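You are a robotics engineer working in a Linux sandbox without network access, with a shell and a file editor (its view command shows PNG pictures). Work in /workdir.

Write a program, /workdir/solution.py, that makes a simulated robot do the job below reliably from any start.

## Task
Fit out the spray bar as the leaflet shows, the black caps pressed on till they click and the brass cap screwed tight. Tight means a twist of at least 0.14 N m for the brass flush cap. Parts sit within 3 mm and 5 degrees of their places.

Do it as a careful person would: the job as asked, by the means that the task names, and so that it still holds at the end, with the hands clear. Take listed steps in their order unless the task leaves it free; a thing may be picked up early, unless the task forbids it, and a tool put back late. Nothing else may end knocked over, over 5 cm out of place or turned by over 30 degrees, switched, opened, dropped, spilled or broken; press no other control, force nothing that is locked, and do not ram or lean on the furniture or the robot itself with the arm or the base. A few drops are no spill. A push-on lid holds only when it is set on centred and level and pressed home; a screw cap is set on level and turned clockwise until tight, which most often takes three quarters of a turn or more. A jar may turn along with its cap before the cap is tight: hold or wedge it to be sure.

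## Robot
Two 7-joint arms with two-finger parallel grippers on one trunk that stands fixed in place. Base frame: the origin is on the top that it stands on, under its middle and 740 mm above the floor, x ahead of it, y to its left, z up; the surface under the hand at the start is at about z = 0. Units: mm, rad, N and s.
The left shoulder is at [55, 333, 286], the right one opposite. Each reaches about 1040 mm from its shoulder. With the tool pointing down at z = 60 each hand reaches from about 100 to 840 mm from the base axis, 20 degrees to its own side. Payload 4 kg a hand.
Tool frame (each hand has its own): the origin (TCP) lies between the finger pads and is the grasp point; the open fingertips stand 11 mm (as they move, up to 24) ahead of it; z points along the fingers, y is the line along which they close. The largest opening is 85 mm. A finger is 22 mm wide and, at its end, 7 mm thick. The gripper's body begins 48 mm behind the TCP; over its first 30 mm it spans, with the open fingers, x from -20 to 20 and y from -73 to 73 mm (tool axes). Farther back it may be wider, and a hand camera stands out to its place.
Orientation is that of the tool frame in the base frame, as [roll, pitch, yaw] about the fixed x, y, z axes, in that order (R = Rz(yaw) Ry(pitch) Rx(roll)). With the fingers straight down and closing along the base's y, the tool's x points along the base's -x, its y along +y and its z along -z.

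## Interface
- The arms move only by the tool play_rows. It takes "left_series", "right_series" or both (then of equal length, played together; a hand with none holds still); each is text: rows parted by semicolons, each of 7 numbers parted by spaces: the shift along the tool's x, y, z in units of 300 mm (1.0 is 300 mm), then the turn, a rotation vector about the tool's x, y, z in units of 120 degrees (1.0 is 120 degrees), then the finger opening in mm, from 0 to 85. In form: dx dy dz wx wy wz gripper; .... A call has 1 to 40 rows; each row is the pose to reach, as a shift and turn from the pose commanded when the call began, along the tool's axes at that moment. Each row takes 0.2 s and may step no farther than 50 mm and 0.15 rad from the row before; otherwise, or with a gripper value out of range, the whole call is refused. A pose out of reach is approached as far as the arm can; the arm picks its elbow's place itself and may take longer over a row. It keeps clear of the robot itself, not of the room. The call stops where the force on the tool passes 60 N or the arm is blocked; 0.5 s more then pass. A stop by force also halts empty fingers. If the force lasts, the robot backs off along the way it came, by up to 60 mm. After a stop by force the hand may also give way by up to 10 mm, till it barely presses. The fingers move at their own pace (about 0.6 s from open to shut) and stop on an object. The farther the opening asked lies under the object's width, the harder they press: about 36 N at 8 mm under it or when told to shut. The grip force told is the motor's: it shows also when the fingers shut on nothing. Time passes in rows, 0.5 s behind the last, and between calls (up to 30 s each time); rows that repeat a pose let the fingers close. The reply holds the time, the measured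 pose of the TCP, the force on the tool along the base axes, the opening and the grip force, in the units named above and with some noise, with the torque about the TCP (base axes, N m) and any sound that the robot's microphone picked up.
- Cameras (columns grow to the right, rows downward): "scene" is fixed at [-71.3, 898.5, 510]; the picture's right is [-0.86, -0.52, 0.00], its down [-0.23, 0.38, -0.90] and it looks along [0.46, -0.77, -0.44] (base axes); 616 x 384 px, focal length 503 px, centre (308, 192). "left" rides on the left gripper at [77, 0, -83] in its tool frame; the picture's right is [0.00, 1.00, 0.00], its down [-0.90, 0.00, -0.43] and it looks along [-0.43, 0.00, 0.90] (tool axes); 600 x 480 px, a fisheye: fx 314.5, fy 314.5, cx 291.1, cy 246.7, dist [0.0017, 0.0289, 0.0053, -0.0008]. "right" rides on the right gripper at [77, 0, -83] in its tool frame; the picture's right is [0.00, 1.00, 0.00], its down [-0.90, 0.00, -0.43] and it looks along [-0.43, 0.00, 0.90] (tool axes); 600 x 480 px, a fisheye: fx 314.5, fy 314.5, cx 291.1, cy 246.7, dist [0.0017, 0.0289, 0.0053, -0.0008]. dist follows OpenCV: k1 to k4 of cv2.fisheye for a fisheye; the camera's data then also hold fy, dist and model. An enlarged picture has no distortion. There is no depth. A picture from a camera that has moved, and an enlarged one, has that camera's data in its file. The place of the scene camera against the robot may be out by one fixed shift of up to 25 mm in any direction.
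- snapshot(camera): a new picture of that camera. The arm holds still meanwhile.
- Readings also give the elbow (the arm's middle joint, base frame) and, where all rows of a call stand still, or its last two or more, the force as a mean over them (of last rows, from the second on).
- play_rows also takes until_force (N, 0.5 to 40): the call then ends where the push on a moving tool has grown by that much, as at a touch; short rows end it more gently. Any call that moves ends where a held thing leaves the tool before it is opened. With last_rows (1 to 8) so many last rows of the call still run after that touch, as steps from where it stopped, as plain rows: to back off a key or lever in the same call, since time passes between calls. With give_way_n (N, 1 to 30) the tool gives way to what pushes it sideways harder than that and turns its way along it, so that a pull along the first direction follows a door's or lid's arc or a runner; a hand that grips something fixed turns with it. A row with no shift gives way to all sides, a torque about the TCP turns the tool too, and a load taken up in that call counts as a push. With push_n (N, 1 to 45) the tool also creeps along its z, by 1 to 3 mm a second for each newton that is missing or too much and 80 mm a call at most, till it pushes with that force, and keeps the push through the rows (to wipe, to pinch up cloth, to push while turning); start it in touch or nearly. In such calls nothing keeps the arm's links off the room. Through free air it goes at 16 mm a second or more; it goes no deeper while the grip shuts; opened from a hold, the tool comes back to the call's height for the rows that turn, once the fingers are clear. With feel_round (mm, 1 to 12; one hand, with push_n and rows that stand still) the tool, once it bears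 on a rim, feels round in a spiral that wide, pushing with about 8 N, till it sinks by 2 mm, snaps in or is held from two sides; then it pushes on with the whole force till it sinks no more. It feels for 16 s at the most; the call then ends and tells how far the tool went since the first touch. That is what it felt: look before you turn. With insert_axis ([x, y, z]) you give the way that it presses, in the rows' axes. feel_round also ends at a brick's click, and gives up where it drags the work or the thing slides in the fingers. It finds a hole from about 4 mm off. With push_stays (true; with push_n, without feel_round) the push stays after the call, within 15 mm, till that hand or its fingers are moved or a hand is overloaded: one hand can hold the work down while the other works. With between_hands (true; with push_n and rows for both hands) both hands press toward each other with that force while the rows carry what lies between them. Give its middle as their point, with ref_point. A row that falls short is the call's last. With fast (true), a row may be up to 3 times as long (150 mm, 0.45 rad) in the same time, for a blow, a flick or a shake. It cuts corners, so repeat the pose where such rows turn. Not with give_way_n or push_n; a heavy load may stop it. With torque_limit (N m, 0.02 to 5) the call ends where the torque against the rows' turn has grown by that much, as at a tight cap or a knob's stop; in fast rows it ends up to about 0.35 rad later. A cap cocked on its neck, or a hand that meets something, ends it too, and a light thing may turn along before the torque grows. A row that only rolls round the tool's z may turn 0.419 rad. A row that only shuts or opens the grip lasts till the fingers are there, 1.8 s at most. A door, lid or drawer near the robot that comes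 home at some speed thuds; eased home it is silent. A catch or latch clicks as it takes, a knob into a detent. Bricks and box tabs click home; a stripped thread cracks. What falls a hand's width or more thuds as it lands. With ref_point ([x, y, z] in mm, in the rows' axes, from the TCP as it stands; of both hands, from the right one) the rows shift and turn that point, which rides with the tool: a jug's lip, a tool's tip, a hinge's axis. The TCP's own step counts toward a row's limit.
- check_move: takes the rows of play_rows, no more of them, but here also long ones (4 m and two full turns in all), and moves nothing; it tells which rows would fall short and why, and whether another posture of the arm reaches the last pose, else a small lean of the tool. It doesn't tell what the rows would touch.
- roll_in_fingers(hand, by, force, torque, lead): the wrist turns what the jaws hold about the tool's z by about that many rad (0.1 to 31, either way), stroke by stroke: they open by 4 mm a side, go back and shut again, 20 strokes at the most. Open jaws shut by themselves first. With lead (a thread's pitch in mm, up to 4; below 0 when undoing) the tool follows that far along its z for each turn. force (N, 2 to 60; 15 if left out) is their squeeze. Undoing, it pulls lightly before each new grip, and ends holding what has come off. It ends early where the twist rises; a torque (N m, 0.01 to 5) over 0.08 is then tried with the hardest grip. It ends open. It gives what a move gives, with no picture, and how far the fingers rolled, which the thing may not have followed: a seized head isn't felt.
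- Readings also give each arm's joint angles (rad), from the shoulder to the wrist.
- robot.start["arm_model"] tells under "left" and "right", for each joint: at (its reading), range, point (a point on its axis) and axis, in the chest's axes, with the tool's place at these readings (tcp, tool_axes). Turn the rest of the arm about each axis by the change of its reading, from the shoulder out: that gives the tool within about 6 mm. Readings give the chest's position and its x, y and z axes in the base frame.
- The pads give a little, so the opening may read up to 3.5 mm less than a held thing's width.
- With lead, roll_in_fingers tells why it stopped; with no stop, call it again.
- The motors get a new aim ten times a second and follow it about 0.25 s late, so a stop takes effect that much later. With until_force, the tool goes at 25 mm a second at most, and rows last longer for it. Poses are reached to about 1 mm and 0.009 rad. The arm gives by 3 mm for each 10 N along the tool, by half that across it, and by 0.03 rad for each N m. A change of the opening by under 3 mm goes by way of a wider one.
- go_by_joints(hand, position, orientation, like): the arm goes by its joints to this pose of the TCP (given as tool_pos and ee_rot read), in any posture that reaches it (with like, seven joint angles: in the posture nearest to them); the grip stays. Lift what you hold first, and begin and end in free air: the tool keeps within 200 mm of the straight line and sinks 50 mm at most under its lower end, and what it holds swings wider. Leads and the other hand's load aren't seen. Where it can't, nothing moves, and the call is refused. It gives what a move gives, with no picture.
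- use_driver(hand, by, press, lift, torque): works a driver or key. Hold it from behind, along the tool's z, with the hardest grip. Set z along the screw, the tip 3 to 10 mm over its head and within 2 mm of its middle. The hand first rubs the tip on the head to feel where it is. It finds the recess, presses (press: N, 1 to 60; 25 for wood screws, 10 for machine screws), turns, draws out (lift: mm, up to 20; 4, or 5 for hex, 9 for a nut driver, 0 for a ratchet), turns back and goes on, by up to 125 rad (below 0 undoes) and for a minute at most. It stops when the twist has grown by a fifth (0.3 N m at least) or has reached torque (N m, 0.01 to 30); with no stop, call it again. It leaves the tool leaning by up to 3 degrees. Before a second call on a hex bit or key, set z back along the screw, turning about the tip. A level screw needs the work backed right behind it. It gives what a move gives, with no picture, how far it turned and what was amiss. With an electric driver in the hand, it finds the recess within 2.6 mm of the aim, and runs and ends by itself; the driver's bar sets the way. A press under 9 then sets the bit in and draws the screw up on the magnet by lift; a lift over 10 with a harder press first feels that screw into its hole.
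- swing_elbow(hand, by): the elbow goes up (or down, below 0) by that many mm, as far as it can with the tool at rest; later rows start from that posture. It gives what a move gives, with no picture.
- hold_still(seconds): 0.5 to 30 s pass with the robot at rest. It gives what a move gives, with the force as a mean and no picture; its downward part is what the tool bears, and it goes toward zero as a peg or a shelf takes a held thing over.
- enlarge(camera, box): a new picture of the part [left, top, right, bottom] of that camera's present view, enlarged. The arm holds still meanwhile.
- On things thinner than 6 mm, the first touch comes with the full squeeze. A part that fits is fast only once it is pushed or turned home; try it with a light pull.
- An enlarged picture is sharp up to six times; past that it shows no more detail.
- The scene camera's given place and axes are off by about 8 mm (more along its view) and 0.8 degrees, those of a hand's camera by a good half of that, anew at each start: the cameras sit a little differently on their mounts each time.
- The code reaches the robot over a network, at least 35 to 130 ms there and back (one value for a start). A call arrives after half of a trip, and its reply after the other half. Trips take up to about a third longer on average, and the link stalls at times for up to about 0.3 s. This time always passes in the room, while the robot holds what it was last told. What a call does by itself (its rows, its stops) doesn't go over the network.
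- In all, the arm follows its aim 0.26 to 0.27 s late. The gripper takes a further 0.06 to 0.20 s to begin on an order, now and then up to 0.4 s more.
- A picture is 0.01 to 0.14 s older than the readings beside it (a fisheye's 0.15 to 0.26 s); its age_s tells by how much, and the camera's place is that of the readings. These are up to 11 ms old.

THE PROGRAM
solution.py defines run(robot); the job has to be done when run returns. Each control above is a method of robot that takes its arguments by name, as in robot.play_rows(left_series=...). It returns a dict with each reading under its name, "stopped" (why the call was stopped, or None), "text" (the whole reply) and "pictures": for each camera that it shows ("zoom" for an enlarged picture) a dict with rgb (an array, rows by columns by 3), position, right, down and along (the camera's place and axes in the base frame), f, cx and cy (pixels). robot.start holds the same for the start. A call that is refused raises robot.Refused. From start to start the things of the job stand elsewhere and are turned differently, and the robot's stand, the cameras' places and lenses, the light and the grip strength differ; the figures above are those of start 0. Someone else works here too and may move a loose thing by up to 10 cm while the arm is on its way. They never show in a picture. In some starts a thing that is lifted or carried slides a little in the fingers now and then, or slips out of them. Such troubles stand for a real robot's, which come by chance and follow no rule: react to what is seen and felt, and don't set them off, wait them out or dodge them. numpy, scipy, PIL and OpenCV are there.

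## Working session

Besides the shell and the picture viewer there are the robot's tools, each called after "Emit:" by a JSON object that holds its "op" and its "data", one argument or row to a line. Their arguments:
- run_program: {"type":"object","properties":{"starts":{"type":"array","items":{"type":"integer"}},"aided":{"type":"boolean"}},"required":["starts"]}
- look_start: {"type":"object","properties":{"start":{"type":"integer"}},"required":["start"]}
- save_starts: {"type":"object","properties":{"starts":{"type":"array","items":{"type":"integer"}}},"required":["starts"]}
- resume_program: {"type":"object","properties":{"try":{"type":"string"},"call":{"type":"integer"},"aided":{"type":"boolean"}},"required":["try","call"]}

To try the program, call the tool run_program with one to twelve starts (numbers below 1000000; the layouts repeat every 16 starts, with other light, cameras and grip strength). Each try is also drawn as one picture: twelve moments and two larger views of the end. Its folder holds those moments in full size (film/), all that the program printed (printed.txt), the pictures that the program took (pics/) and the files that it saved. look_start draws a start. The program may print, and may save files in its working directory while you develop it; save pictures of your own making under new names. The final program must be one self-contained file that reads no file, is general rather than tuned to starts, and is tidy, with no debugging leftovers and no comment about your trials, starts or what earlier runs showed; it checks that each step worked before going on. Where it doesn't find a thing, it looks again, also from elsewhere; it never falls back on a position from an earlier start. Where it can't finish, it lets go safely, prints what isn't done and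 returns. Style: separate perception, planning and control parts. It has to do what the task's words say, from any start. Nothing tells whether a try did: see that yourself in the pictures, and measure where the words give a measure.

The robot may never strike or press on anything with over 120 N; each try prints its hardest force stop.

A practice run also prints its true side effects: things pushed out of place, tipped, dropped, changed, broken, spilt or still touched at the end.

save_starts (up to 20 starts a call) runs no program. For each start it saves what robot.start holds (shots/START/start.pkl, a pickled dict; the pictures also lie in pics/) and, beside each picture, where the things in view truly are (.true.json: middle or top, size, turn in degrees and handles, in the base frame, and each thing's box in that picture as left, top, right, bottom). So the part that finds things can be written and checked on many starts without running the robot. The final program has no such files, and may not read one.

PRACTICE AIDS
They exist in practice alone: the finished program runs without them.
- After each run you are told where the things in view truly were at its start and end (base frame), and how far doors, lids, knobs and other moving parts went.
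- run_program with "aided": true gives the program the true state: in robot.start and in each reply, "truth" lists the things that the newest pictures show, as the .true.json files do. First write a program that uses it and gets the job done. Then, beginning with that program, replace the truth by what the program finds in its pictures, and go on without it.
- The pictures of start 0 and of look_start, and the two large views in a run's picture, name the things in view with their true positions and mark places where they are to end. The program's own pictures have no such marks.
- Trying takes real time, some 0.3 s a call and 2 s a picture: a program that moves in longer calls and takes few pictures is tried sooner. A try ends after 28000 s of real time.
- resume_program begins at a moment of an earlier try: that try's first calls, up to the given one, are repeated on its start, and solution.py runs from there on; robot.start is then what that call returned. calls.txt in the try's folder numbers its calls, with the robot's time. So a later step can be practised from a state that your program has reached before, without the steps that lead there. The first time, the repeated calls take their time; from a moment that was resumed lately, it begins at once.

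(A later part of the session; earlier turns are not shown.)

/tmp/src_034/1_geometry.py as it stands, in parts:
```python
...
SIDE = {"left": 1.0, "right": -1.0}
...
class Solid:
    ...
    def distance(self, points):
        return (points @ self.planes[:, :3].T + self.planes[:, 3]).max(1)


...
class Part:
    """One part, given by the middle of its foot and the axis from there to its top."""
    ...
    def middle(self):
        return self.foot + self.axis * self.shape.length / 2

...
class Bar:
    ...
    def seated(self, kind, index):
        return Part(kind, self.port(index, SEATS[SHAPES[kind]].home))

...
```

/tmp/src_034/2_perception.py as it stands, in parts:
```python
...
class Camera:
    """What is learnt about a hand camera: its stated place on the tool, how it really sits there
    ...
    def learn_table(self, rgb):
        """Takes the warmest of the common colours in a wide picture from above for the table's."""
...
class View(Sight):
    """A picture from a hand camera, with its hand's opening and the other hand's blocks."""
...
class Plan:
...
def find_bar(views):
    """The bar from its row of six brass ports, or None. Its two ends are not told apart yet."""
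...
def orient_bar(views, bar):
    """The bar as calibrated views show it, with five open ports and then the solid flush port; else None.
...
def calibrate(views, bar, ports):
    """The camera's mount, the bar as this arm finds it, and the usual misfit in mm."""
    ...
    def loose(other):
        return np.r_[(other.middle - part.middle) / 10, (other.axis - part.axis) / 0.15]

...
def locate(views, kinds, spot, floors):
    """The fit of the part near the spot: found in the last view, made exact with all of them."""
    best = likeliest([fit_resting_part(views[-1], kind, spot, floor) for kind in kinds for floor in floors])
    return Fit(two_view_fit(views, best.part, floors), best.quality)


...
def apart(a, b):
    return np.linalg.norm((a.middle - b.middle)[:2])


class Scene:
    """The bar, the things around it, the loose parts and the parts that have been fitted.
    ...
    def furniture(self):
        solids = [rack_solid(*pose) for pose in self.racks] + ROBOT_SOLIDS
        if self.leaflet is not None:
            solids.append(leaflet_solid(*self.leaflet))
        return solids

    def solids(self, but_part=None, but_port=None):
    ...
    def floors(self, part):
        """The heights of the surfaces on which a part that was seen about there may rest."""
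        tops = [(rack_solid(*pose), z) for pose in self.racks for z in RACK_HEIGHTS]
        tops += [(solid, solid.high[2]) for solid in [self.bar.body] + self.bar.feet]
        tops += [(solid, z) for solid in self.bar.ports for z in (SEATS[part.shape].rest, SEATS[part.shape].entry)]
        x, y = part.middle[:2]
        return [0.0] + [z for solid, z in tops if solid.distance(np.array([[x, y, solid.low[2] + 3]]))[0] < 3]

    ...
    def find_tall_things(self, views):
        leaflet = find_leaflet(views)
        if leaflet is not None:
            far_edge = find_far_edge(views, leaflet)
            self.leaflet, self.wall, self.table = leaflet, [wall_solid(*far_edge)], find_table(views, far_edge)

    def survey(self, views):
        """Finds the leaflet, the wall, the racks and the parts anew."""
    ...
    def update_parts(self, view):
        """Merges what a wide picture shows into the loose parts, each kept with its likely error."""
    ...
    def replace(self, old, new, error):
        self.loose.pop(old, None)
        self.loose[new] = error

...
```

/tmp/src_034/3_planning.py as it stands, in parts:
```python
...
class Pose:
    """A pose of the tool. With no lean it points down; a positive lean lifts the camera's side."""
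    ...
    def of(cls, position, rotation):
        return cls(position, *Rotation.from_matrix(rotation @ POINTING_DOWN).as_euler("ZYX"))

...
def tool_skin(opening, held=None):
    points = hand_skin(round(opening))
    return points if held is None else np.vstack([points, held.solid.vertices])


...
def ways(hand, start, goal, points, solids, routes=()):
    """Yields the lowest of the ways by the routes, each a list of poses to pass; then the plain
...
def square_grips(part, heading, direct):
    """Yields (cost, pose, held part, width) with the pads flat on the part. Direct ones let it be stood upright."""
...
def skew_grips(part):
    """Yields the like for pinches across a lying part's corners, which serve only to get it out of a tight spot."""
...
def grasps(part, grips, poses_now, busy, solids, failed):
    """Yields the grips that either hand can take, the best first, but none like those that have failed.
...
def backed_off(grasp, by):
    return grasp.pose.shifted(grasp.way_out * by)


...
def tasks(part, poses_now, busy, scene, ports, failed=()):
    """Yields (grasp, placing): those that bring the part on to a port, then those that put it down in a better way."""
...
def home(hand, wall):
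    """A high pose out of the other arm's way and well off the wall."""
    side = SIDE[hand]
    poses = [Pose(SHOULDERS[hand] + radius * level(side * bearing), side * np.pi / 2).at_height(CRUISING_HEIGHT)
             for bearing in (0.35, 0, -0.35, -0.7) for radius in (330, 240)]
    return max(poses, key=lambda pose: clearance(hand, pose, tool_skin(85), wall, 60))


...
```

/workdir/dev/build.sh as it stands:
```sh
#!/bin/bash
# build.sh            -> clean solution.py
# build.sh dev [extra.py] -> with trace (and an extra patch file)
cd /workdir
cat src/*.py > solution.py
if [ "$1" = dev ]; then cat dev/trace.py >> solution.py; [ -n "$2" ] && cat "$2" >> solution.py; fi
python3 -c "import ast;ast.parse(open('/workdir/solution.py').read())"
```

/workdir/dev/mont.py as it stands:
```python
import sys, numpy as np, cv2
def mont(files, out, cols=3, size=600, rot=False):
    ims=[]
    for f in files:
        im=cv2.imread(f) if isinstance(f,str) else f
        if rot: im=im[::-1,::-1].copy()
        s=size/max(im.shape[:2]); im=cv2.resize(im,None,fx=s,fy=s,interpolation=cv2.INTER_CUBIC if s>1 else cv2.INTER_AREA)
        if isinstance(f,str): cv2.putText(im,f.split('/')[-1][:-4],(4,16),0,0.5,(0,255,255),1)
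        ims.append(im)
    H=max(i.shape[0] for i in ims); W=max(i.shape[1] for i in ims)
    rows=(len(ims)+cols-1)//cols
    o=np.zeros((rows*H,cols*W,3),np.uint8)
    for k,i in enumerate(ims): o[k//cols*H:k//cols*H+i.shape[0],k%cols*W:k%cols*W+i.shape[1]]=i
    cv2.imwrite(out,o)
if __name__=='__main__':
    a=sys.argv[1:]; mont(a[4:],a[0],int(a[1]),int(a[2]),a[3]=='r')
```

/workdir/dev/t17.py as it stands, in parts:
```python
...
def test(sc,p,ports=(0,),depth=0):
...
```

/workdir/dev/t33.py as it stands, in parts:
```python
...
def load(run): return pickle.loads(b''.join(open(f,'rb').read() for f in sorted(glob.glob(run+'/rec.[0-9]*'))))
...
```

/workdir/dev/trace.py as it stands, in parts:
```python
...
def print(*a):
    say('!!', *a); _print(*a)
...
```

```bash
cd /workdir; dev/build.sh dev; cat dev/trace.py; cat dev/t29.py | head -50; R=runs/034_start2007/pics; python3 dev/mont.py view/m.png 4 450 n $R/185_left.png $R/186_zoom.png $R/229_zoom.png $R/278_zoom.png
```

```text
# ---- dev trace ----
import pickle, time, traceback
np.set_printoptions(precision=2, suppress=True, linewidth=200)
REC, LOG = [], []
def say(*a): LOG.append(' '.join(str(x) for x in a))
_print = print
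def print(*a):
    say('!!', *a); _print(*a)
class Recorder:
    def __init__(s, robot):
        s.robot, s.start, s.Refused, s.n, s.t, s.pics = robot, robot.start, robot.Refused, 0, 0, 0
    def __getattr__(s, name):
        def call(**kw):
            s.n += 1
            try: r = getattr(s.robot, name)(**kw)
            except s.Refused as e:
                REC.append((name, kw, str(e))); say(s.n, name, 'REFUSED', e); raise
            q = dict(r)
            if r.get('pictures'):
                q['pictures'] = {k: dict(v, rgb=cv2.imencode('.png', v['rgb'])[1]) for k, v in r['pictures'].items()}
            REC.append((name, kw, q)); s.t = r.get('t', s.t)
            h = 'left' if 'left_series' in kw or kw.get('hand') == 'left' else 'right'
            if name == 'check_move':
                if 'fall short' in r['text']: say(s.n, '    check', r['text'][:200])
            elif name in ('snapshot', 'enlarge'): say(s.n, '   ', name, kw)
            else:
                rows = kw.get(h+'_series', '').split(';')
                p = Pose.of(r[h+'_tool_pos'], Rotation.from_euler('xyz', r[h+'_ee_rot']).as_matrix())
                extra = {k: v for k, v in r.items() if not k.startswith(('left_', 'right_', 'chest', 'text', 'truth', 'pictures')) and 'allow a turn' not in k and not k.startswith('stopped in') and v is not None and k != 't'}
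                say(s.n, '  t=%.1f' % s.t, name[:4], h[0], len(rows), {k: v for k, v in kw.items() if not k.endswith('series') and k not in ('like','orientation','position','hand')} or '', p.position.round(1), np.degrees(p.angles).round(1),
                    'F', r[h+'_force'], 'T', r[h+'_wrist_torque'], 'w', r[h+'_grip_width'], r[h+'_grip_force'], 'q', np.round(r[h+'_joint angles'], 1), {k: (v[11:17]+v[v.find('):')+1:][:26] if k=='stopped' else v) for k, v in extra.items()} or '')
            return r
        return call
Part.__repr__ = lambda p: '%s%s%s' % (p.kind, p.foot.round(1), p.axis.round(2))
Pose.__repr__ = lambda p: '%s%s' % (p.position.round(1), np.degrees(p.angles).round(0))
Bar.__repr__ = lambda b: 'Bar%s %.4f' % (b.origin[:2].round(2), b.bearing)
def traced(name, show=lambda a, r: r):
    f = globals()[name]
    def g(*a, **k):
        t = time.process_time(); r = f(*a, **k); say('     ', name, show(a, r), '%.1fs' % (time.process_time()-t)); return r
    globals()[name] = g
for n in ('locate', 'fit_on_port', 'find_bar', 'find_leaflet', 'find_far_edge', 'find_racks', 'orient_bar'): traced(n)
traced('calibrate', lambda a, r: (r[0]*[1, 1, 1, 1e3, 1e3, 1e3], r[1], round(r[2], 2)))
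traced('fit_held_part', lambda a, r: 'q %.2f shift %s tilt %s' % (r.quality, (r.part.foot-a[1].foot) @ a[0].tool_rotation, (r.part.axis-a[1].axis) @ a[0].tool_rotation))
def traced_method(cls, name, before=None, after=None):
    f = getattr(cls, name)
    def g(self, *a, **k):
        if before: say('>', name, before(self, a))
        t = time.process_time(); r = f(self, *a, **k)
        if after: say('<', name, after(self, r), '%.1fs' % (time.process_time()-t))
        return r
    g.__name__ = name; setattr(cls, name, g)
traced_method(Scene, 'survey', None, lambda s, r: (s.table.vertices[::2, :2].round().tolist(), sorted((p.kind, *map(int, p.foot[:2].round())) for p in s.loose)))
traced_method(Camera, 'learn_place', None, lambda s, r: s.place - CAMERA_PLACE)
traced_method(Job, 'examine', lambda s, a: (a[0], a[1].hand))
traced_method(Job, 'plan', None, lambda s, r: (r[0].arm.hand, r[0].grasp, r[0].placing))
traced_method(Job, 'seat', lambda s, a: (a[0].held, a[1], s.scene.bars[a[0].hand].port(a[1].port), a[0].offset))
traced_method(Job, 'screw', lambda s, a: a[1], lambda s, r: r)
traced_method(Job, 'search', lambda s, a: a[0])
traced_method(Job, 'put_down', lambda s, a: '')
BAR={}
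_si=Scene.__init__
def _i(s): _si(s); s.bars=BAR
Scene.__init__=_i
traced('gauge_held_part', lambda a, r: 'excess %.1f' % r[1])
_run = run
def run(robot):
    t = time.time(); rec = Recorder(robot)
    try: _run(rec)
    except Exception: print(traceback.format_exc())
    finally:
        _print('sim %.0f s, real %.0f s, cpu %.0f s, calls %d' % (rec.t, time.time()-t, time.process_time(), rec.n))
        open('log.txt', 'w').write('\n'.join(LOG)+'\n')
        blob = pickle.dumps((dict(robot.start), REC))
        for i in range(0, len(blob), 25000000): open('rec.%02d' % (i//25000000), 'wb').write(blob[i:i+25000000])

_let_go = Arm.let_go
def let_go(self, opening):
    if self.held is not None:
        p = self.pose.to_room(self.held)
        k = min(range(6), key=lambda k: np.linalg.norm((BAR[self.hand].port(k)-p.foot)[:2]))
        say('  LETGO', self.hand, p.kind, k, 'foot-port', (p.foot-BAR[self.hand].port(k, 0)).round(1), 'F', self.read('force'), 'yaw', round(np.degrees(self.pose.yaw)), 'lean', round(np.degrees(self.pose.lean)))
    _let_go(self, opening)
Arm.let_go = let_go

def _save_state(job, name):
    sc = job.scene
    state = dict(n=job.robot.n, active=job.active.hand, bars={h: (*b.origin[:2], b.bearing) for h, b in sc.bars.items()},
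                 mounts={h: a.camera.mount for h, a in job.arms.items()}, places={h: a.camera.place for h, a in job.arms.items()}, tints={h: a.camera.table_tints for h, a in job.arms.items()},
                 lens={h: (a.camera.lens, a.camera.size) for h, a in job.arms.items()}, grips={h: a.grip for h, a in job.arms.items()},
                 offsets={h: a.offset for h, a in job.arms.items()}, readings={k: v for k, v in job.active.readings.items() if k.startswith(('left_', 'right_'))},
                 leaflet=sc.leaflet, table=sc.table.vertices if sc.table else None, wall=[w.vertices for w in sc.wall], racks=sc.racks,
                 loose=[(p.kind, p.foot, p.axis, e) for p, e in sc.loose.items()], fitted=[[p.kind for p in s] for s in sc.fitted])
    pickle.dump(state, open('state_%s.pkl' % name, 'wb')); say('STATE', name, 'after call', job.robot.n)
_do_step = Job.do_step
def do_step(self, step):
    import os
    if not os.path.exists('state_%d.pkl' % STEPS.index(step)): _save_state(self, str(STEPS.index(step)))
    _do_step(self, step)
Job.do_step = do_step
# planner coverage for parts dropped next to things
from t17 import *
run,k,kind,seed,count=sys.argv[1],int(sys.argv[2]),sys.argv[3],int(sys.argv[4]),int(sys.argv[5])
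rng=np.random.default_rng(seed); base=scene_of(run,k)
named={'mast':MAST[:1],'arm':ROBOT_SOLIDS[3::2],'bar':[base.bar.body,base.bar.inlet]+base.bar.feet,'rack':[rack_solid(*p) for p in base.racks],'leaflet':[leaflet_solid(*base.leaflet)]}
margin={'mast':-3,'arm':-2,'bar':0,'rack':-2,'leaflet':-6}
every=[(s,margin[n]) for n,l in named.items() for s in l]+[(p.solid,0) for p in base.loose]
for name,solids in named.items():
  for i in range(count):
    while True:
        spot=rng.uniform([-60,-600],[650,600]); p=resting_poses(kind,spot,[rng.uniform(0,7)])[rng.choice([2,2,2,0,1])]
        d=min(s.distance(p.middle[None])[0] for s in solids)
        if d>25 or base.table.distance(p.middle[None])[0]>-40: continue
        if name=='leaflet' and (p.middle[:2]-base.leaflet[:2])@level(base.leaflet[2]+np.pi/2)[:2]>40: continue
        d=min(s.distance(p.surface).min() for s in solids)-margin[name]
        if 0<d<3 and all(s.distance(p.surface).min()>m for s,m in every): break
    sc=scene_of(run,k); sc.loose[p]=1; hand=hand_for(p.middle,'right'); t=time.time()
    g,pl=next(tasks(p,{h:home(h,sc.wall) for h in SIDE},hand,sc,(0,4)),(None,None))
    t=time.time()-t
    w=g and next(ways(g.hand,home(g.hand,sc.wall),backed_off(g,35),tool_skin(g.opening),sc.solids()),None)
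    print(name,p.middle.round(),p.axis.round(1),'NONE' if g is None else f"{g.hand} {g.pose} w{g.width:.0f} {'sq' if is_square(g.held) else 'SKEW'} {'up' if g.way_out[2]==1 else 'SLANT'} -> {pl.port} way {w and len(w)}",'%.0fs'%t,flush=True)
```

View /workdir/view/m.png

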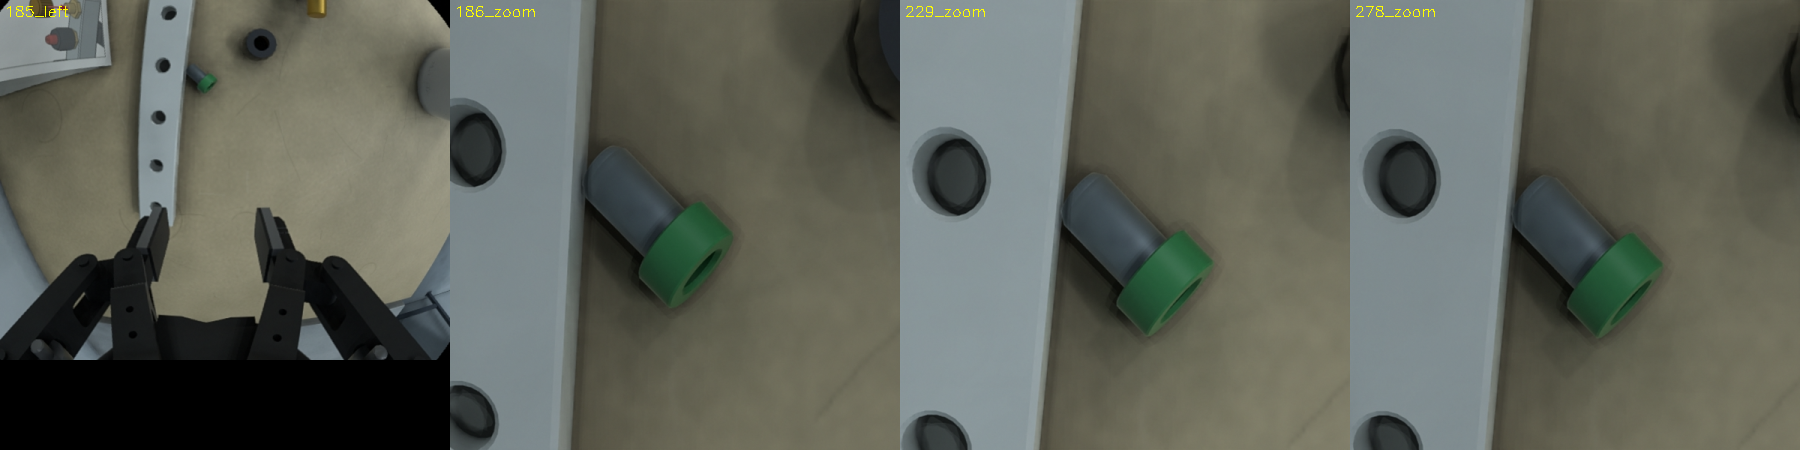

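Emit:
{"op": "run_program", "data": {
  "starts": [2007,2004]
}}

```text
start 2007: the program ran to its end; ended at 756 s after 565 calls; force stops 0; side effects: none; picture: runs/035_start2007/film.png
truly, at the start (base frame, mm): nozzle strainer middle [451.0, 618.0, 15.0], turned 18.0 degrees; red nozzle tip middle [317.0, -397.0, 13.0], turned -179.0 degrees; nozzle strainer middle [260.0, 421.0, 15.0], turned 150.0 degrees; blue nozzle tip middle [251.0, -309.0, 13.0], turned -111.0 degrees; nozzle strainer middle [188.0, 258.0, 15.0], turned 6.0 degrees; yellow nozzle tip middle [369.0, 90.0, 13.0], turned 158.0 degrees; nozzle strainer middle [95.0, 227.0, 15.0], turned -120.0 degrees; blue nozzle tip middle [131.0, 181.0, 13.0], turned -69.0 degrees; nozzle strainer middle [371.0, 357.0, 9.0], turned 47.0 degrees; red nozzle tip middle [53.0, -79.0, 13.0], turned 9.0 degrees; quick cap middle [362.0, 159.0, 13.0], turned 56.0 degrees; quick cap middle [301.0, 108.0, 13.0], turned 168.0 degrees; quick cap middle [315.0, 325.0, 13.0], turned -111.0 degrees; quick cap middle [192.0, 167.0, 13.0], turned -39.0 degrees; quick cap middle [280.0, -104.0, 13.0], turned -146.0 degrees; brass flush cap middle [570.0, -154.0, 11.0], turned 152.0 degrees
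truly, at the end (base frame, mm): red nozzle tip middle [265.0, 244.0, 79.0], turned -164.0 degrees; blue nozzle tip middle [265.0, 107.0, 79.0], turned 109.0 degrees; nozzle strainer middle [265.0, 245.0, 59.0], turned -46.0 degrees; yellow nozzle tip middle [265.0, 153.0, 79.0], turned 158.0 degrees; blue nozzle tip middle [265.0, 199.0, 79.0], turned -89.0 degrees; red nozzle tip middle [265.0, 62.0, 79.0], turned -21.0 degrees; quick cap middle [265.0, 199.0, 67.0], turned 55.0 degrees; quick cap middle [265.0, 61.0, 67.0], turned -99.0 degrees; quick cap middle [265.0, 245.0, 67.0], turned 105.0 degrees; quick cap middle [265.0, 153.0, 67.0], turned -114.0 degrees; quick cap middle [265.0, 107.0, 67.0], turned -145.0 degrees; brass flush cap middle [265.0, 15.0, 65.0], turned 159.0 degrees; strainer holder middle [411.0, 394.0, 12.0], turned -98.0 degrees
The spray bar is fitted out; the brass cap took a twist of 0.21 N m.
sim 756 s, real 1029 s, cpu 88 s, calls 565

start 2004: the program ran to its end; ended at 661 s after 535 calls; force stops 0; side effects: none; picture: runs/035_start2004/film.png
truly, at the start (base frame, mm): nozzle strainer middle [309.0, 405.0, 15.0], turned -131.0 degrees; red nozzle tip middle [263.0, -217.0, 13.0], turned 54.0 degrees; nozzle strainer middle [136.0, 264.0, 15.0], turned 5.0 degrees; blue nozzle tip middle [524.0, -310.0, 13.0], turned 50.0 degrees; nozzle strainer middle [355.0, 7.0, 15.0], turned 78.0 degrees; yellow nozzle tip middle [414.0, 143.0, 13.0], turned -162.0 degrees; nozzle strainer middle [152.0, 180.0, 15.0], turned -15.0 degrees; blue nozzle tip middle [218.0, -240.0, 13.0], turned 32.0 degrees; nozzle strainer middle [312.0, 323.0, 15.0], turned 104.0 degrees; red nozzle tip middle [427.0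, 27.0, 13.0], turned -23.0 degrees; quick cap middle [281.0, 238.0, 13.0], turned -12.0 degrees; quick cap middle [382.0, 549.0, 13.0], turned 154.0 degrees; quick cap middle [364.0, 126.0, 13.0], turned -109.0 degrees; quick cap middle [146.0, 27.0, 13.0], turned 2.0 degrees; quick cap middle [318.0, -361.0, 13.0], turned 86.0 degrees; brass flush cap middle [281.0, -287.0, 11.0], turned -17.0 degrees
truly, at the end (base frame, mm): red nozzle tip middle [264.0, 145.0, 79.0], turned -102.0 degrees; blue nozzle tip middle [264.0, 99.0, 79.0], turned 51.0 degrees; yellow nozzle tip middle [265.0, 53.0, 79.0], turned -177.0 degrees; blue nozzle tip middle [265.0, 8.0, 79.0], turned 122.0 degrees; red nozzle tip middle [265.0, -39.0, 79.0], turned -24.0 degrees; quick cap middle [265.0, 99.0, 67.0], turned 47.0 degrees; quick cap middle [265.0, 53.0, 67.0], turned 154.0 degrees; quick cap middle [265.0, 145.0, 67.0], turned -107.0 degrees; quick cap middle [265.0, 7.0, 67.0], turned -58.0 degrees; quick cap middle [265.0, -39.0, 67.0], turned 133.0 degrees; brass flush cap middle [265.0, -85.0, 65.0], turned 43.0 degrees; strainer holder middle [385.0, 330.0, 12.0], turned -90.0 degrees; nozzle holder middle [385.0, -270.0, 8.0], turned -90.0 degrees
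Trying again: the fingers missed the yellow tip
The spray bar is fitted out; the brass cap took a twist of 0.27 N m.
sim 661 s, real 938 s, cpu 83 s, calls 535
```

```bash
cd /workdir; for r in 016_start7 019_start103 024_start215 025_start311 032_start1015 033_start1031 035_start2007; do echo "== $r"; grep "find_racks" runs/$r/log.txt | cut -c1-110; grep -A1 "locate Fit(part=strainer\[3[78]" runs/$r/log.txt | grep "locate\|plan" | head -2| cut -c1-250; done; cat runs/034_start2007/pics/186_zoom.json; cat dev/t17.py | head -30
```

```text
== 016_start7
      find_racks [array([ 386.  , -167.  ,    1.57]), array([411.5 , 393.  ,   1.43])] 1.5s
      find_racks [array([ 386.  , -166.  ,    1.57]), array([412.  , 393.  ,   1.44])] 1.4s
      locate Fit(part=strainer[381.4 348.    6.2][-0.71  0.68  0.19], quality=0.8147931694984436) 0.1s
< plan ('left', Grasp(hand='left', pose=[360.4 368.   31.9][136.   0.   0.], held=strainer[29.1  0.  25.8][-0.98  0.   -0.19], width=19.5, opening=26.5), Placing(pose=[322.6 492.9  31.5][120.   0.   0.], port=None)) 1.0s
== 019_start103
      find_racks [array([ 385.  , -167.  ,    1.57]), array([411.5 , 395.  ,   1.44])] 1.8s
      find_racks [array([ 383.  , -166.  ,    1.57]), array([411.  , 395.  ,   1.44])] 1.6s
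      find_racks [array([ 386.  , -166.  ,    1.57]), array([411.  , 395.  ,   1.44])] 1.6s
      find_racks [array([ 385.  , -167.5 ,    1.56]), array([411.5 , 395.  ,   1.44])] 1.6s
      find_racks [array([ 383.5 , -166.  ,    1.57]), array([411.  , 395.5 ,   1.44])] 1.6s
      locate Fit(part=strainer[382.2 348.1   6.2][-0.72  0.67  0.19], quality=0.8431566953659058) 0.2s
< plan ('left', Grasp(hand='left', pose=[360.9 367.9  31.9][137.   0.   0.], held=strainer[29.1  0.  25.8][-0.98  0.   -0.19], width=19.5, opening=26.5), Placing(pose=[322.6 492.9  31.5][120.   0.   0.], port=None)) 1.2s
== 024_start215
      find_racks [array([ 386.  , -170.  ,    1.57]), array([411.5 , 392.  ,   1.43])] 1.6s
      locate Fit(part=strainer[380.8 347.6   6.2][-0.71  0.68  0.19], quality=0.8163344860076904) 0.4s
< plan ('left', Grasp(hand='left', pose=[359.7 367.6  30.9][136.   0.   0.], held=strainer[29.1  0.  24.8][-0.98  0.   -0.19], width=19.5, opening=26.5, way_out=array([0., 0., 1.])), Placing(pose=[322.6 492.9  30.5][120.   0.   0.], port=None)) 1.0s
== 025_start311
      find_racks [array([ 385.  , -168.5 ,    1.56]), array([410.  , 393.5 ,   1.44])] 1.4s
      locate Fit(part=strainer[381.1 347.8   6.2][-0.71  0.68  0.19], quality=0.8360514640808105) 0.5s
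< plan ('left', Grasp(hand='left', pose=[360.  367.8  30.9][137.   0.   0.], held=strainer[29.1  0.  24.8][-0.98  0.   -0.19], width=19.5, opening=26.5, way_out=array([0., 0., 1.])), Placing(pose=[322.6 492.9  30.5][120.   0.   0.], port=None)) 1.1s
== 032_start1015
      find_racks [array([ 386.  , -170.  ,    1.57]), array([411.  , 391.5 ,   1.43])] 2.3s
      locate Fit(part=strainer[381.9 346.5   6.2][-0.71  0.68  0.19], quality=0.770198404788971) 0.6s
< plan ('left', Grasp(hand='left', pose=[360.9 366.6  30.9][136.   0.   0.], held=strainer[29.1  0.  24.8][-0.98  0.   -0.19], width=19.5, opening=26.5, way_out=array([0., 0., 1.])), Placing(pose=[322.6 492.9  30.5][120.   0.   0.], port=None)) 1.6s
== 033_start1031
      find_racks [array([ 386.  , -168.  ,    1.57]), array([410.  , 392.  ,   1.44])] 3.0s
      locate Fit(part=strainer[381.  347.1   6.2][-0.71  0.68  0.19], quality=0.8019676208496094) 0.8s
< plan ('left', Grasp(hand='left', pose=[359.9 367.1  30.9][136.   0.   0.], held=strainer[29.1  0.  24.8][-0.98  0.   -0.19], width=19.5, opening=26.5, way_out=array([0., 0., 1.])), Placing(pose=[322.6 492.9  30.5][120.   0.   0.], port=None)) 1.6s
== 035_start2007
      find_racks [array([ 385.5 , -170.  ,    1.57]), array([413.  , 393.5 ,   1.43])] 1.7s
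      locate Fit(part=strainer[382.2 347.    6.2][-0.71  0.68  0.19], quality=0.7870576977729797) 0.4s
< plan ('left', Grasp(hand='left', pose=[361.1 367.   30.9][136.   0.   0.], held=strainer[29.1  0.  24.8][-0.98  0.   -0.19], width=19.5, opening=26.5, way_out=array([0., 0., 1.])), Placing(pose=[322.6 492.9  30.5][120.   0.   0.], port=None)) 1.0s
{"position": [358.3, 358.1, 237.2], "right": [-1.0, 0.0097, 0.0019], "down": [0.0096, 0.902, 0.4316], "along": [0.0025, 0.4317, -0.9021], "f": 1371.8, "cx": 379.8, "cy": 969.4, "age_s": 0.186}from lib import *
Part.__repr__ = lambda p: '%s%s%s' % (p.kind, p.foot.round(1), p.axis.round(2))
Pose.__repr__ = lambda p: '%s%s' % (p.position.round(1), np.degrees(p.angles).round(0))
def scene_of(run,k):
    st=pickle.load(open(f'/workdir/runs/{run}/state_{k}.pkl','rb')); sc=Scene()
    for h in SIDE: sc.bars[h]=sc.bar=Bar(*st['bars'][h])
    sc.leaflet, sc.table, sc.wall, sc.racks = st['leaflet'], Solid(st['table']), [Solid(w) for w in st['wall']], st['racks']
    sc.loose = {Part(k, f, a): e for k, f, a, e in st['loose']}
    sc.fitted = [[sc.bar.seated(k, i) for k in s] for i, s in enumerate(st['fitted'])]
    return sc
def test(sc,p,ports=(0,),depth=0):
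    for q in list(sc.loose):
        if apart(p,q)<22: del sc.loose[q]
    hand=hand_for(p.middle,'right'); t=time.time()
    g,pl=next(tasks(p,{h:home(h,sc.wall) for h in SIDE},hand,sc,ports),(None,None))
    if g is None: print(' '*depth*4,p,'NONE','%.1fs'%(time.time()-t)); return
    w=next(ways(g.hand,g.pose.raised(50),pl.pose.raised(40),tool_skin(g.width,g.held),sc.solids()),None)
    print(' '*depth*4,p,'|',*g[:3],round(g.width,1),'fl %.1f'%free_length(g.held,g.width),'|',*pl,w and len(w),'%.1fs'%(time.time()-t))
    if pl.port is None and depth<2: test(sc,pl.pose.to_room(g.held),ports,depth+1)
if __name__=='__main__':
    test(scene_of('014_start7',0),Part('strainer',[381.5,347.9,6.2],[-.71,.67,.19]),(0,1,2))
    sc=scene_of('014_start6',1)
    test(sc,Part('red tip',[414.9,-40.6,11.9],[.48,.84,-.26]),(0,4))
    for a in range(6):
      for ports in ((0,),(4,)): test(sc,resting_poses('red tip',np.array([493,-119.]),[a*1.05])[2],ports)
```

```bash
cd /workdir/dev; cat > piclib.py <<'EOF'
from t17 import *
import os
def pic(run,name):
    p=json.load(open(f'/workdir/runs/{run}/pics/{name}.json')); p['rgb']=cv2.imread(f'/workdir/runs/{run}/pics/{name}.png')[:,:,::-1].copy(); return p
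def names(run): return sorted(os.path.basename(f)[:-4] for f in glob.glob(f'/workdir/runs/{run}/pics/*.png'))
def rebuild(run):
    N=names(run); cams={h:Camera(pic(run,'000_'+h)) for h in SIDE}
    wide=[n for n in N if not n.startswith('000')][:6]
    for h in SIDE:
        for n in ['000_'+h]+[w for w in wide if w.endswith(h)]: cams[h].learn_table(pic(run,n)['rgb'])
    W=[View(pic(run,n),cams[n[4:]],85) for n in wide]
    sc=Scene(); sc.find_tall_things(W); bar=find_bar(W)
    Z=[n for n in N if n.endswith('zoom')]
    for h,z in (('right',Z[:5]),('left',Z[5:10])):
        C=[View(pic(run,n),cams[h],85) for n in z]
        if h=='right': bar=orient_bar(C,calibrate(C,bar,range(1,5))[1])
        cams[h].mount,bar,mis=calibrate(C,bar,range(5)); sc.bar=sc.bars[h]=bar
    sc.survey(W)
    return sc,cams,W
EOF
cat > t45.py <<'EOF'
from piclib import *
run='034_start2007'
sc,cams,W=rebuild(run); print(sc.racks,cams['left'].mount)
for w,z in (('185_left','186_zoom'),('228_left','229_zoom')):
    sc.update_parts(View(pic(run,w),cams['left'],50))
    p=min(sc.loose,key=lambda p:np.linalg.norm(p.middle[:2]-[371,357]))
    f=locate([View(pic(run,z),cams['left'],50)],['strainer'],p.middle,sc.floors(p)); print(f,sc.floors(p))
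    sc.replace(p,f.part,1); print([round(s.distance(f.part.surface).min(),1) for s in sc.furniture()[:2]], [q for q in sc.loose if apart(q,p)<90])
    test(sc,f.part,(4,))
    sc.loose[f.part]=1
EOF
python3 t45.py
```

```text
[array([ 386.  , -169.  ,    1.57]), array([414.  , 392.5 ,   1.43])] [ 5.17  3.03 -5.95 -0.01 -0.01 -0.  ]
Fit(part=strainer[381.9 347.    6.2][-0.71  0.68  0.19], quality=0.7492126822471619) [0.0]
[np.float64(386.3), np.float64(0.5)] [black cap[314.1 323.4   0. ][0. 0. 1.], strainer[381.9 347.    6.2][-0.71  0.68  0.19]]
 strainer[381.9 347.    6.2][-0.71  0.68  0.19] | left [360.9 367.1  30.9][136.   0.   0.] strainer[29.1  0.  24.8][-0.98  0.   -0.19] 19.5 fl 18.4 | [532.6 522.9  30.5][120.   0.   0.] None 6 2.2s
     strainer[547.1 497.7   5.8][-0.49  0.85  0.19] | left [527.8 531.2  27. ][120.  40.   0.] strainer[15.9  0.  41.1][-0.63  0.   -0.78] 19.5 fl 22.0 | [265.4  46.8  86.3][450. -39.   0.] 4 13 0.0s
Fit(part=strainer[382.4 346.9   6.2][-0.71  0.68  0.19], quality=0.8312380313873291) [0.0]
[np.float64(386.2), np.float64(0.0)] [black cap[313.7 323.7   0. ][0. 0. 1.], strainer[382.4 346.9   6.2][-0.71  0.68  0.19]]
 strainer[382.4 346.9   6.2][-0.71  0.68  0.19] | left [361.4 366.9  30.9][136.   0.   0.] strainer[29.1  0.  24.8][-0.98  0.   -0.19] 19.5 fl 18.4 | [532.6 522.9  30.5][120.   0.   0.] None 6 1.7s
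     strainer[547.1 497.7   5.8][-0.49  0.85  0.19] | left [527.8 531.2  27. ][120.  40.   0.] strainer[15.9  0.  41.1][-0.63  0.   -0.78] 19.5 fl 22.0 | [265.4  46.8  86.3][450. -39.   0.] 4 13 0.0s
```

```bash
cd /workdir; awk '$1>=165 && $1<=232' runs/034_start2007/calls.txt | awk '{printf "%s:%s(%s) ", $1,$4,$2}'; echo; cd dev; cat > t45.py <<'EOF'
from piclib import *
run='034_start2007'
sc,cams,W=rebuild(run); print(sc.racks,sc.leaflet,sc.table.low,sc.table.high); print(list(sc.loose))
pickle.dump(None,open('/tmp/x','wb'))
for p in list(sc.loose):
    if p.kind=='strainer' and np.linalg.norm(p.middle[:2]-[371,357])>30: del sc.loose[p]
for k in range(4): sc.fitted[k].append(sc.bar.seated('strainer',k))
for w,z in (('185_left','186_zoom'),('194_left','195_zoom'),('228_left','229_zoom')):
    v=View(pic(run,w),cams['left'],50); sc.update_parts(v)
    p=min(sc.loose,key=lambda p:np.linalg.norm(p.middle[:2]-[371,357]))
    f=locate([View(pic(run,z),cams['left'],50)],['strainer'],p.middle,sc.floors(p)); sc.replace(p,f.part,1); p=f.part
    now=Pose.of(v.tool_position,v.tool_rotation); print(p,now)
    poses={'left':now,'right':home('right',sc.wall)}
    G=list(islice(grasps(p,square_grips(p,now.yaw,False),poses,'left',sc.solids(p),()),60)); print(len(G),'square',[(g.hand,g.pose,g.opening) for g in G[:6]])
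    G=list(islice(grasps(p,skew_grips(p),poses,'left',sc.solids(p),()),60)); print(len(G),'skew',[(g.hand,g.pose,round(g.opening)) for g in G[:6]])
    t=time.time()
    for g,pl in tasks(p,poses,'left',sc,(4,)):
        w=next(ways(g.hand,poses[g.hand],backed_off(g,35),tool_skin(50),sc.solids()),None)
        print('  ',g.hand,g.pose,g.opening,pl,w and len(w),'%.1f'%(time.time()-t))
    print('%.1f'%(time.time()-t))
EOF
python3 t45.py
```

```text
165:check_move(229.3) 166:play_rows(230.5) 167:snapshot(230.6) 168:enlarge(231.7) 169:play_rows(235.8) 170:play_rows(236.6) 171:play_rows(238.0) 172:snapshot(238.0) 173:swing_elbow(239.3) 174:check_move(239.4) 175:play_rows(241.4) 176:snapshot(241.4) 177:check_move(241.5) 178:play_rows(243.7) 179:snapshot(243.8) 180:check_move(243.9) 181:play_rows(245.8) 182:snapshot(245.9) 183:check_move(246.0) 184:play_rows(248.5) 185:check_move(248.6) 186:play_rows(250.3) 187:snapshot(250.4) 188:check_move(250.5) 189:play_rows(252.5) 190:snapshot(252.6) 191:check_move(252.6) 192:play_rows(254.6) 193:snapshot(254.7) 194:check_move(262.2) 195:play_rows(264.8) 196:check_move(264.9) 197:play_rows(266.9) 198:snapshot(266.9) 199:enlarge(268.1) 200:play_rows(272.5) 201:play_rows(273.3) 202:play_rows(274.7) 203:snapshot(274.8) 204:check_move(275.4) 205:play_rows(276.5) 206:snapshot(276.6) 207:enlarge(277.7) 208:play_rows(282.3) 209:play_rows(283.1) 210:play_rows(284.5) 211:snapshot(284.6) 212:check_move(285.2) 213:play_rows(286.9) 214:snapshot(286.9) 215:enlarge(288.1) 216:play_rows(292.5) 217:play_rows(293.2) 218:play_rows(294.6) 219:snapshot(294.7) 220:check_move(295.2) 221:play_rows(297.0) 222:snapshot(297.1) 223:check_move(297.2) 224:play_rows(299.3) 225:snapshot(299.4) 226:check_move(299.5) 227:play_rows(301.5) 228:snapshot(301.5) 229:check_move(301.6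) 230:play_rows(304.2) 231:check_move(304.3) 232:play_rows(305.9) 
[array([ 386.  , -169.  ,    1.57]), array([414.  , 392.5 ,   1.43])] [476.5  127.5   -1.53] [-100.05 -523.1  -100.  ] [698.56 780.92 200.  ]
[strainer[367.5 364.7   0. ][0. 0. 1.], strainer[262.  420.4   0. ][0. 0. 1.], strainer[455.2 618.2   0. ][0. 0. 1.], black cap[316.4 326.1   0. ][0. 0. 1.], strainer[ 98.8 226.5   0. ][0. 0. 1.], strainer[190.8 256.8   0. ][0. 0. 1.], red tip[ 317.  -397.6    0. ][0. 0. 1.], brass cap[ 568.4 -153.7    0. ][0. 0. 1.], blue tip[ 250.7 -309.1    0. ][0. 0. 1.], blue tip[131.9 179.5   0. ][0. 0. 1.], black cap[361.5 161.5   0. ][0. 0. 1.], black cap[188. 169.   0.][0. 0. 1.], yellow tip[368.7  90.2   0. ][0. 0. 1.], black cap[298.1 109.5   0. ][0. 0. 1.], red tip[ 54.6 -79.    0. ][0. 0. 1.], black cap[ 278.3 -107.     0. ][0. 0. 1.]]
strainer[381.9 347.    6.2][-0.71  0.68  0.19] [358.9 435.2 154.7][89. -0.  0.]
8 square [('left', [360.9 367.1  30.9][136.   0.   0.], 26.5), ('left', [361.3 366.7  30.9][136.   0.   0.], 26.5), ('left', [358.4 369.5  30.3][136.  10.   0.], 26.5), ('left', [360.9 367.1  30.9][316.   0.   0.], 26.5), ('left', [361.3 366.7  30.9][316.   0.   0.], 26.5), ('left', [358.4 369.5  30.3][316. -10.   0.], 26.5)]
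12 skew [('left', [370.1 358.6  25.9][176.   0.   0.], 43), ('left', [373.1 358.4  25.9][176.   0.   0.], 43), ('left', [370.1 358.6  25.9][176.   0.   0.], 36), ('left', [372.4 358.6  26.1][166.   0.   0.], 41), ('left', [373.1 358.4  25.9][176.   0.   0.], 36), ('left', [367.1 357.8  25.7][186.   0.   0.], 45)]
   left [360.9 367.1  30.9][136.   0.   0.] 26.5 Placing(pose=[532.6 522.9  30.5][120.   0.   0.], port=None) 7 2.0
   left [361.3 366.7  30.9][136.   0.   0.] 26.5 Placing(pose=[532.8 522.5  30.5][120.   0.   0.], port=None) 7 3.8
   left [358.4 369.5  30.3][136.  10.   0.] 26.5 Placing(pose=[530.8 525.9  29.8][120.  10.   0.], port=None) 7 5.5
   left [360.9 367.1  30.9][316.   0.   0.] 26.5 Placing(pose=[337.4 552.9  30.5][240.  -0.   0.], port=None) 31 11.5
   left [361.3 366.7  30.9][316.   0.   0.] 26.5 Placing(pose=[337.2 552.5  30.5][240.  -0.   0.], port=None) 31 17.9
   left [358.4 369.5  30.3][316. -10.   0.] 26.5 Placing(pose=[339.2 555.9  29.8][240. -10.   0.], port=None) 31 24.0
   left [370.1 358.6  25.9][176.   0.   0.] 43.410114643364224 Placing(pose=[388.3 601.7  25.5][180.   0.   0.], port=None) 12 27.4
   left [373.1 358.4  25.9][176.   0.   0.] 43.410114643364224 Placing(pose=[391.3 601.7  25.5][180.   0.   0.], port=None) 12 29.5
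   left [372.4 358.6  26.1][166.   0.   0.] 40.83625535259529 Placing(pose=[541.2 511.5  25.7][150.   0.   0.], port=None) 11 31.5
   left [367.1 357.8  25.7][186.   0.   0.] 45.22091430437261 Placing(pose=[535.6 511.4  25.3][180.   0.   0.], port=None) 13 33.1
   left [372.4 358.6  26.1][346.   0.   0.] 40.83625535259529 Placing(pose=[331.9 539.7  25.7][270.   0.   0.], port=None) 35 39.7
   left [367.6 359.8  27.9][166.  12.   0.] 40.83625535259529 Placing(pose=[536.9 514.   27.5][150.  12.   0.], port=None) 11 42.0
42.0
strainer[382.4 347.    6.2][-0.71  0.68  0.19] [371.5 427.8 149.6][89.  0.  0.]
8 square [('left', [361.4 367.1  30.9][136.   0.   0.], 26.5), ('left', [361.7 366.8  30.9][136.   0.   0.], 26.5), ('left', [358.8 369.6  30.3][136.  10.   0.], 26.5), ('left', [361.4 367.1  30.9][316.   0.   0.], 26.5), ('left', [361.7 366.8  30.9][316.   0.   0.], 26.5), ('left', [358.8 369.6  30.3][316. -10.   0.], 26.5)]
9 skew [('left', [370.6 358.7  25.9][176.   0.   0.], 43), ('left', [370.6 358.7  25.9][176.   0.   0.], 36), ('left', [373.6 358.5  25.9][176.   0.   0.], 36), ('left', [367.6 357.8  25.7][186.   0.   0.], 45), ('left', [372.8 358.6  26.1][166.   0.   0.], 34), ('left', [367.6 357.8  25.7][186.   0.   0.], 38)]
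   left [361.4 367.1  30.9][136.   0.   0.] 26.5 Placing(pose=[532.6 522.9  30.5][120.   0.   0.], port=None) 7 2.5
   left [361.7 366.8  30.9][136.   0.   0.] 26.5 Placing(pose=[532.8 522.5  30.5][120.   0.   0.], port=None) 7 4.8
   left [358.8 369.6  30.3][136.  10.   0.] 26.5 Placing(pose=[530.8 525.9  29.8][120.  10.   0.], port=None) 7 6.7
   left [361.4 367.1  30.9][316.   0.   0.] 26.5 Placing(pose=[337.4 552.9  30.5][240.  -0.   0.], port=None) 31 13.3
   left [361.7 366.8  30.9][316.   0.   0.] 26.5 Placing(pose=[337.2 552.5  30.5][240.  -0.   0.], port=None) 31 20.4
   left [358.8 369.6  30.3][316. -10.   0.] 26.5 Placing(pose=[339.2 555.9  29.8][240. -10.   0.], port=None) 31 25.8
   left [370.6 358.7  25.9][176.   0.   0.] 43.41002557120927 Placing(pose=[388.3 601.7  25.5][180.   0.   0.], port=None) 12 29.5
   left [373.6 358.5  25.9][176.   0.   0.] 36.41002557120927 Placing(pose=[391.3 601.7  25.5][180.   0.   0.], port=None) 12 32.2
   left [367.6 357.8  25.7][186.   0.   0.] 45.220835314080205 Placing(pose=[535.6 511.4  25.3][180.   0.   0.], port=None) 13 34.0
   left [372.8 358.6  26.1][166.   0.   0.] 33.836169896079156 Placing(pose=[541.2 511.5  25.7][150.   0.   0.], port=None) 11 36.1
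   left [372.8 358.6  26.1][346.   0.   0.] 33.836169896079156 Placing(pose=[331.9 539.7  25.7][270.   0.   0.], port=None) 35 41.6
   left [368.1 359.8  27.9][166.  12.   0.] 40.836169896079156 Placing(pose=[536.9 514.   27.5][150.  12.   0.], port=None) 11 43.5
43.5
strainer[382.4 346.9   6.2][-0.71  0.68  0.19] [376.  426.5 148.1][90.  0. -0.]
8 square [('left', [361.4 366.9  30.9][136.   0.   0.], 26.5), ('left', [361.8 366.6  30.9][136.   0.   0.], 26.5), ('left', [358.9 369.4  30.3][136.  10.   0.], 26.5), ('left', [361.4 366.9  30.9][316.   0.   0.], 26.5), ('left', [361.8 366.6  30.9][316.   0.   0.], 26.5), ('left', [358.9 369.4  30.3][316. -10.   0.], 26.5)]
9 skew [('left', [370.6 358.5  25.9][176.   0.   0.], 43), ('left', [370.6 358.5  25.9][176.   0.   0.], 36), ('left', [373.6 358.3  25.9][176.   0.   0.], 36), ('left', [367.6 357.6  25.7][186.   0.   0.], 45), ('left', [372.9 358.5  26.1][166.   0.   0.], 34), ('left', [367.6 357.6  25.7][186.   0.   0.], 38)]
   left [361.4 366.9  30.9][136.   0.   0.] 26.5 Placing(pose=[532.6 522.9  30.5][120.   0.   0.], port=None) 7 2.1
   left [361.8 366.6  30.9][136.   0.   0.] 26.5 Placing(pose=[532.8 522.5  30.5][120.   0.   0.], port=None) 7 4.1
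   left [358.9 369.4  30.3][136.  10.   0.] 26.5 Placing(pose=[530.8 525.9  29.8][120.  10.   0.], port=None) 7 5.7
   left [361.4 366.9  30.9][316.   0.   0.] 26.5 Placing(pose=[337.4 552.9  30.5][240.  -0.   0.], port=None) 31 11.6
   left [361.8 366.6  30.9][316.   0.   0.] 26.5 Placing(pose=[337.2 552.5  30.5][240.  -0.   0.], port=None) 31 18.1
   left [358.9 369.4  30.3][316. -10.   0.] 26.5 Placing(pose=[339.2 555.9  29.8][240. -10.   0.], port=None) 31 24.1
   left [370.6 358.5  25.9][176.   0.   0.] 43.410231365625776 Placing(pose=[388.3 601.7  25.5][180.   0.   0.], port=None) 12 27.9
   left [373.6 358.3  25.9][176.   0.   0.] 36.410231365625776 Placing(pose=[391.3 601.7  25.5][180.   0.   0.], port=None) 12 30.7
   left [367.6 357.6  25.7][186.   0.   0.] 45.220806734396334 Placing(pose=[535.6 511.4  25.3][180.   0.   0.], port=None) 13 32.6
   left [372.9 358.5  26.1][166.   0.   0.] 33.83661863480445 Placing(pose=[541.2 511.5  25.7][150.   0.   0.], port=None) 11 34.7
   left [372.9 358.5  26.1][346.   0.   0.] 33.836618634804466 Placing(pose=[331.9 539.7  25.7][270.   0.   0.], port=None) 35 40.4
   left [368.1 359.6  27.9][166.  12.   0.] 40.83661863480445 Placing(pose=[536.9 514.   27.5][150.  12.   0.], port=None) 11 42.4
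42.4
```

```bash
cd /workdir/dev; cat > t45.py <<'EOF'
from piclib import *
run='034_start2007'
sc,cams,W=rebuild(run)
here=Part('strainer',[371,357,0])
for n in names(run):
    if 70<int(n[:3])<235 and not n.endswith('zoom'):
        v=View(pic(run,n),cams[n[4:]],50 if not 200<int(n[:3])<225 else 85); sc.update_parts(v)
        print(n,v.tool_position.round(),[(q,round(e,1)) for q,e in sc.loose.items() if apart(q,here)<100])
EOF
python3 t45.py; cd ..; R=runs/034_start2007/pics; python3 dev/mont.py view/m.png 3 600 n $R/133_left.png $R/134_zoom.png $R/138_left.png
```

```text
081_left [260. 268. 155.] [(strainer[367.5 364.7   0. ][0. 0. 1.], np.float64(4.3)), (black cap[316.4 326.1   0. ][0. 0. 1.], np.float64(5.0))]
104_left [100. 236. 171.] [(strainer[367.5 364.7   0. ][0. 0. 1.], np.float64(4.3)), (black cap[316.4 326.1   0. ][0. 0. 1.], np.float64(5.0)), (black cap[373.  350.3   0. ][0. 0. 1.], np.float64(13.2))]
133_left [368. 430. 154.] [(black cap[373.  350.3   0. ][0. 0. 1.], np.float64(13.2)), (strainer[365.7 362.2   0. ][0. 0. 1.], np.float64(2.3)), (black cap[314.  323.7   0. ][0. 0. 1.], np.float64(2.5))]
138_left [369. 432. 232.] [(black cap[373.  350.3   0. ][0. 0. 1.], np.float64(13.2)), (strainer[365.7 362.2   0. ][0. 0. 1.], np.float64(2.3)), (black cap[314.  323.7   0. ][0. 0. 1.], np.float64(2.5))]
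141_left [261. 493. 155.] [(black cap[373.  350.3   0. ][0. 0. 1.], np.float64(13.2)), (strainer[365.7 362.2   0. ][0. 0. 1.], np.float64(2.3)), (black cap[314.  323.7   0. ][0. 0. 1.], np.float64(2.5))]
164_left [455. 689. 157.] [(black cap[373.  350.3   0. ][0. 0. 1.], np.float64(13.2)), (strainer[365.7 362.2   0. ][0. 0. 1.], np.float64(2.3)), (black cap[314.  323.7   0. ][0. 0. 1.], np.float64(2.5))]
185_left [359. 435. 155.] [(black cap[373.  350.3   0. ][0. 0. 1.], np.float64(13.2)), (strainer[364.9 362.6   0. ][0. 0. 1.], np.float64(2.3)), (black cap[314.1 323.4   0. ][0. 0. 1.], np.float64(2.5))]
190_left [360. 435. 232.] [(black cap[373.  350.3   0. ][0. 0. 1.], np.float64(13.2)), (strainer[364.9 362.6   0. ][0. 0. 1.], np.float64(2.3)), (black cap[314.1 323.4   0. ][0. 0. 1.], np.float64(2.5))]
194_left [372. 428. 150.] [(black cap[373.  350.3   0. ][0. 0. 1.], np.float64(13.2)), (strainer[365.8 362.3   0. ][0. 0. 1.], np.float64(2.3)), (black cap[313.9 323.8   0. ][0. 0. 1.], np.float64(2.5))]
199_left [371. 427. 231.] [(black cap[373.  350.3   0. ][0. 0. 1.], np.float64(13.2)), (strainer[365.8 362.3   0. ][0. 0. 1.], np.float64(2.3)), (black cap[313.9 323.8   0. ][0. 0. 1.], np.float64(2.5))]
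204_left [273. 610. 339.] [(black cap[373.  350.3   0. ][0. 0. 1.], np.float64(13.2)), (strainer[365.8 362.3   0. ][0. 0. 1.], np.float64(2.3)), (black cap[313.9 323.8   0. ][0. 0. 1.], np.float64(2.5))]
207_left [267. 370. 340.] [(black cap[373.  350.3   0. ][0. 0. 1.], np.float64(13.2)), (strainer[365.8 362.3   0. ][0. 0. 1.], np.float64(2.3)), (black cap[313.9 323.8   0. ][0. 0. 1.], np.float64(2.5))]
210_left [270. 130. 339.] [(black cap[373.  350.3   0. ][0. 0. 1.], np.float64(13.2)), (strainer[365.8 362.3   0. ][0. 0. 1.], np.float64(2.3)), (black cap[313.9 323.8   0. ][0. 0. 1.], np.float64(2.5))]
215_right [ 269. -609.  338.] [(black cap[373.  350.3   0. ][0. 0. 1.], np.float64(13.2)), (strainer[365.8 362.3   0. ][0. 0. 1.], np.float64(2.3)), (black cap[313.9 323.8   0. ][0. 0. 1.], np.float64(2.5))]
219_right [ 269. -369.  343.] [(black cap[373.  350.3   0. ][0. 0. 1.], np.float64(13.2)), (strainer[365.8 362.3   0. ][0. 0. 1.], np.float64(2.3)), (black cap[313.9 323.8   0. ][0. 0. 1.], np.float64(2.5))]
222_right [ 270. -130.  339.] [(black cap[373.  350.3   0. ][0. 0. 1.], np.float64(13.2)), (strainer[365.8 362.3   0. ][0. 0. 1.], np.float64(2.3)), (black cap[313.9 323.8   0. ][0. 0. 1.], np.float64(2.5))]
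228_left [376. 427. 148.] [(black cap[373.  350.3   0. ][0. 0. 1.], np.float64(13.2)), (strainer[366.1 362.1   0. ][0. 0. 1.], np.float64(2.2)), (black cap[313.7 323.7   0. ][0. 0. 1.], np.float64(2.5))]
233_left [376. 426. 231.] [(black cap[373.  350.3   0. ][0. 0. 1.], np.float64(13.2)), (strainer[366.1 362.1   0. ][0. 0. 1.], np.float64(2.2)), (black cap[313.7 323.7   0. ][0. 0. 1.], np.float64(2.5))]
```

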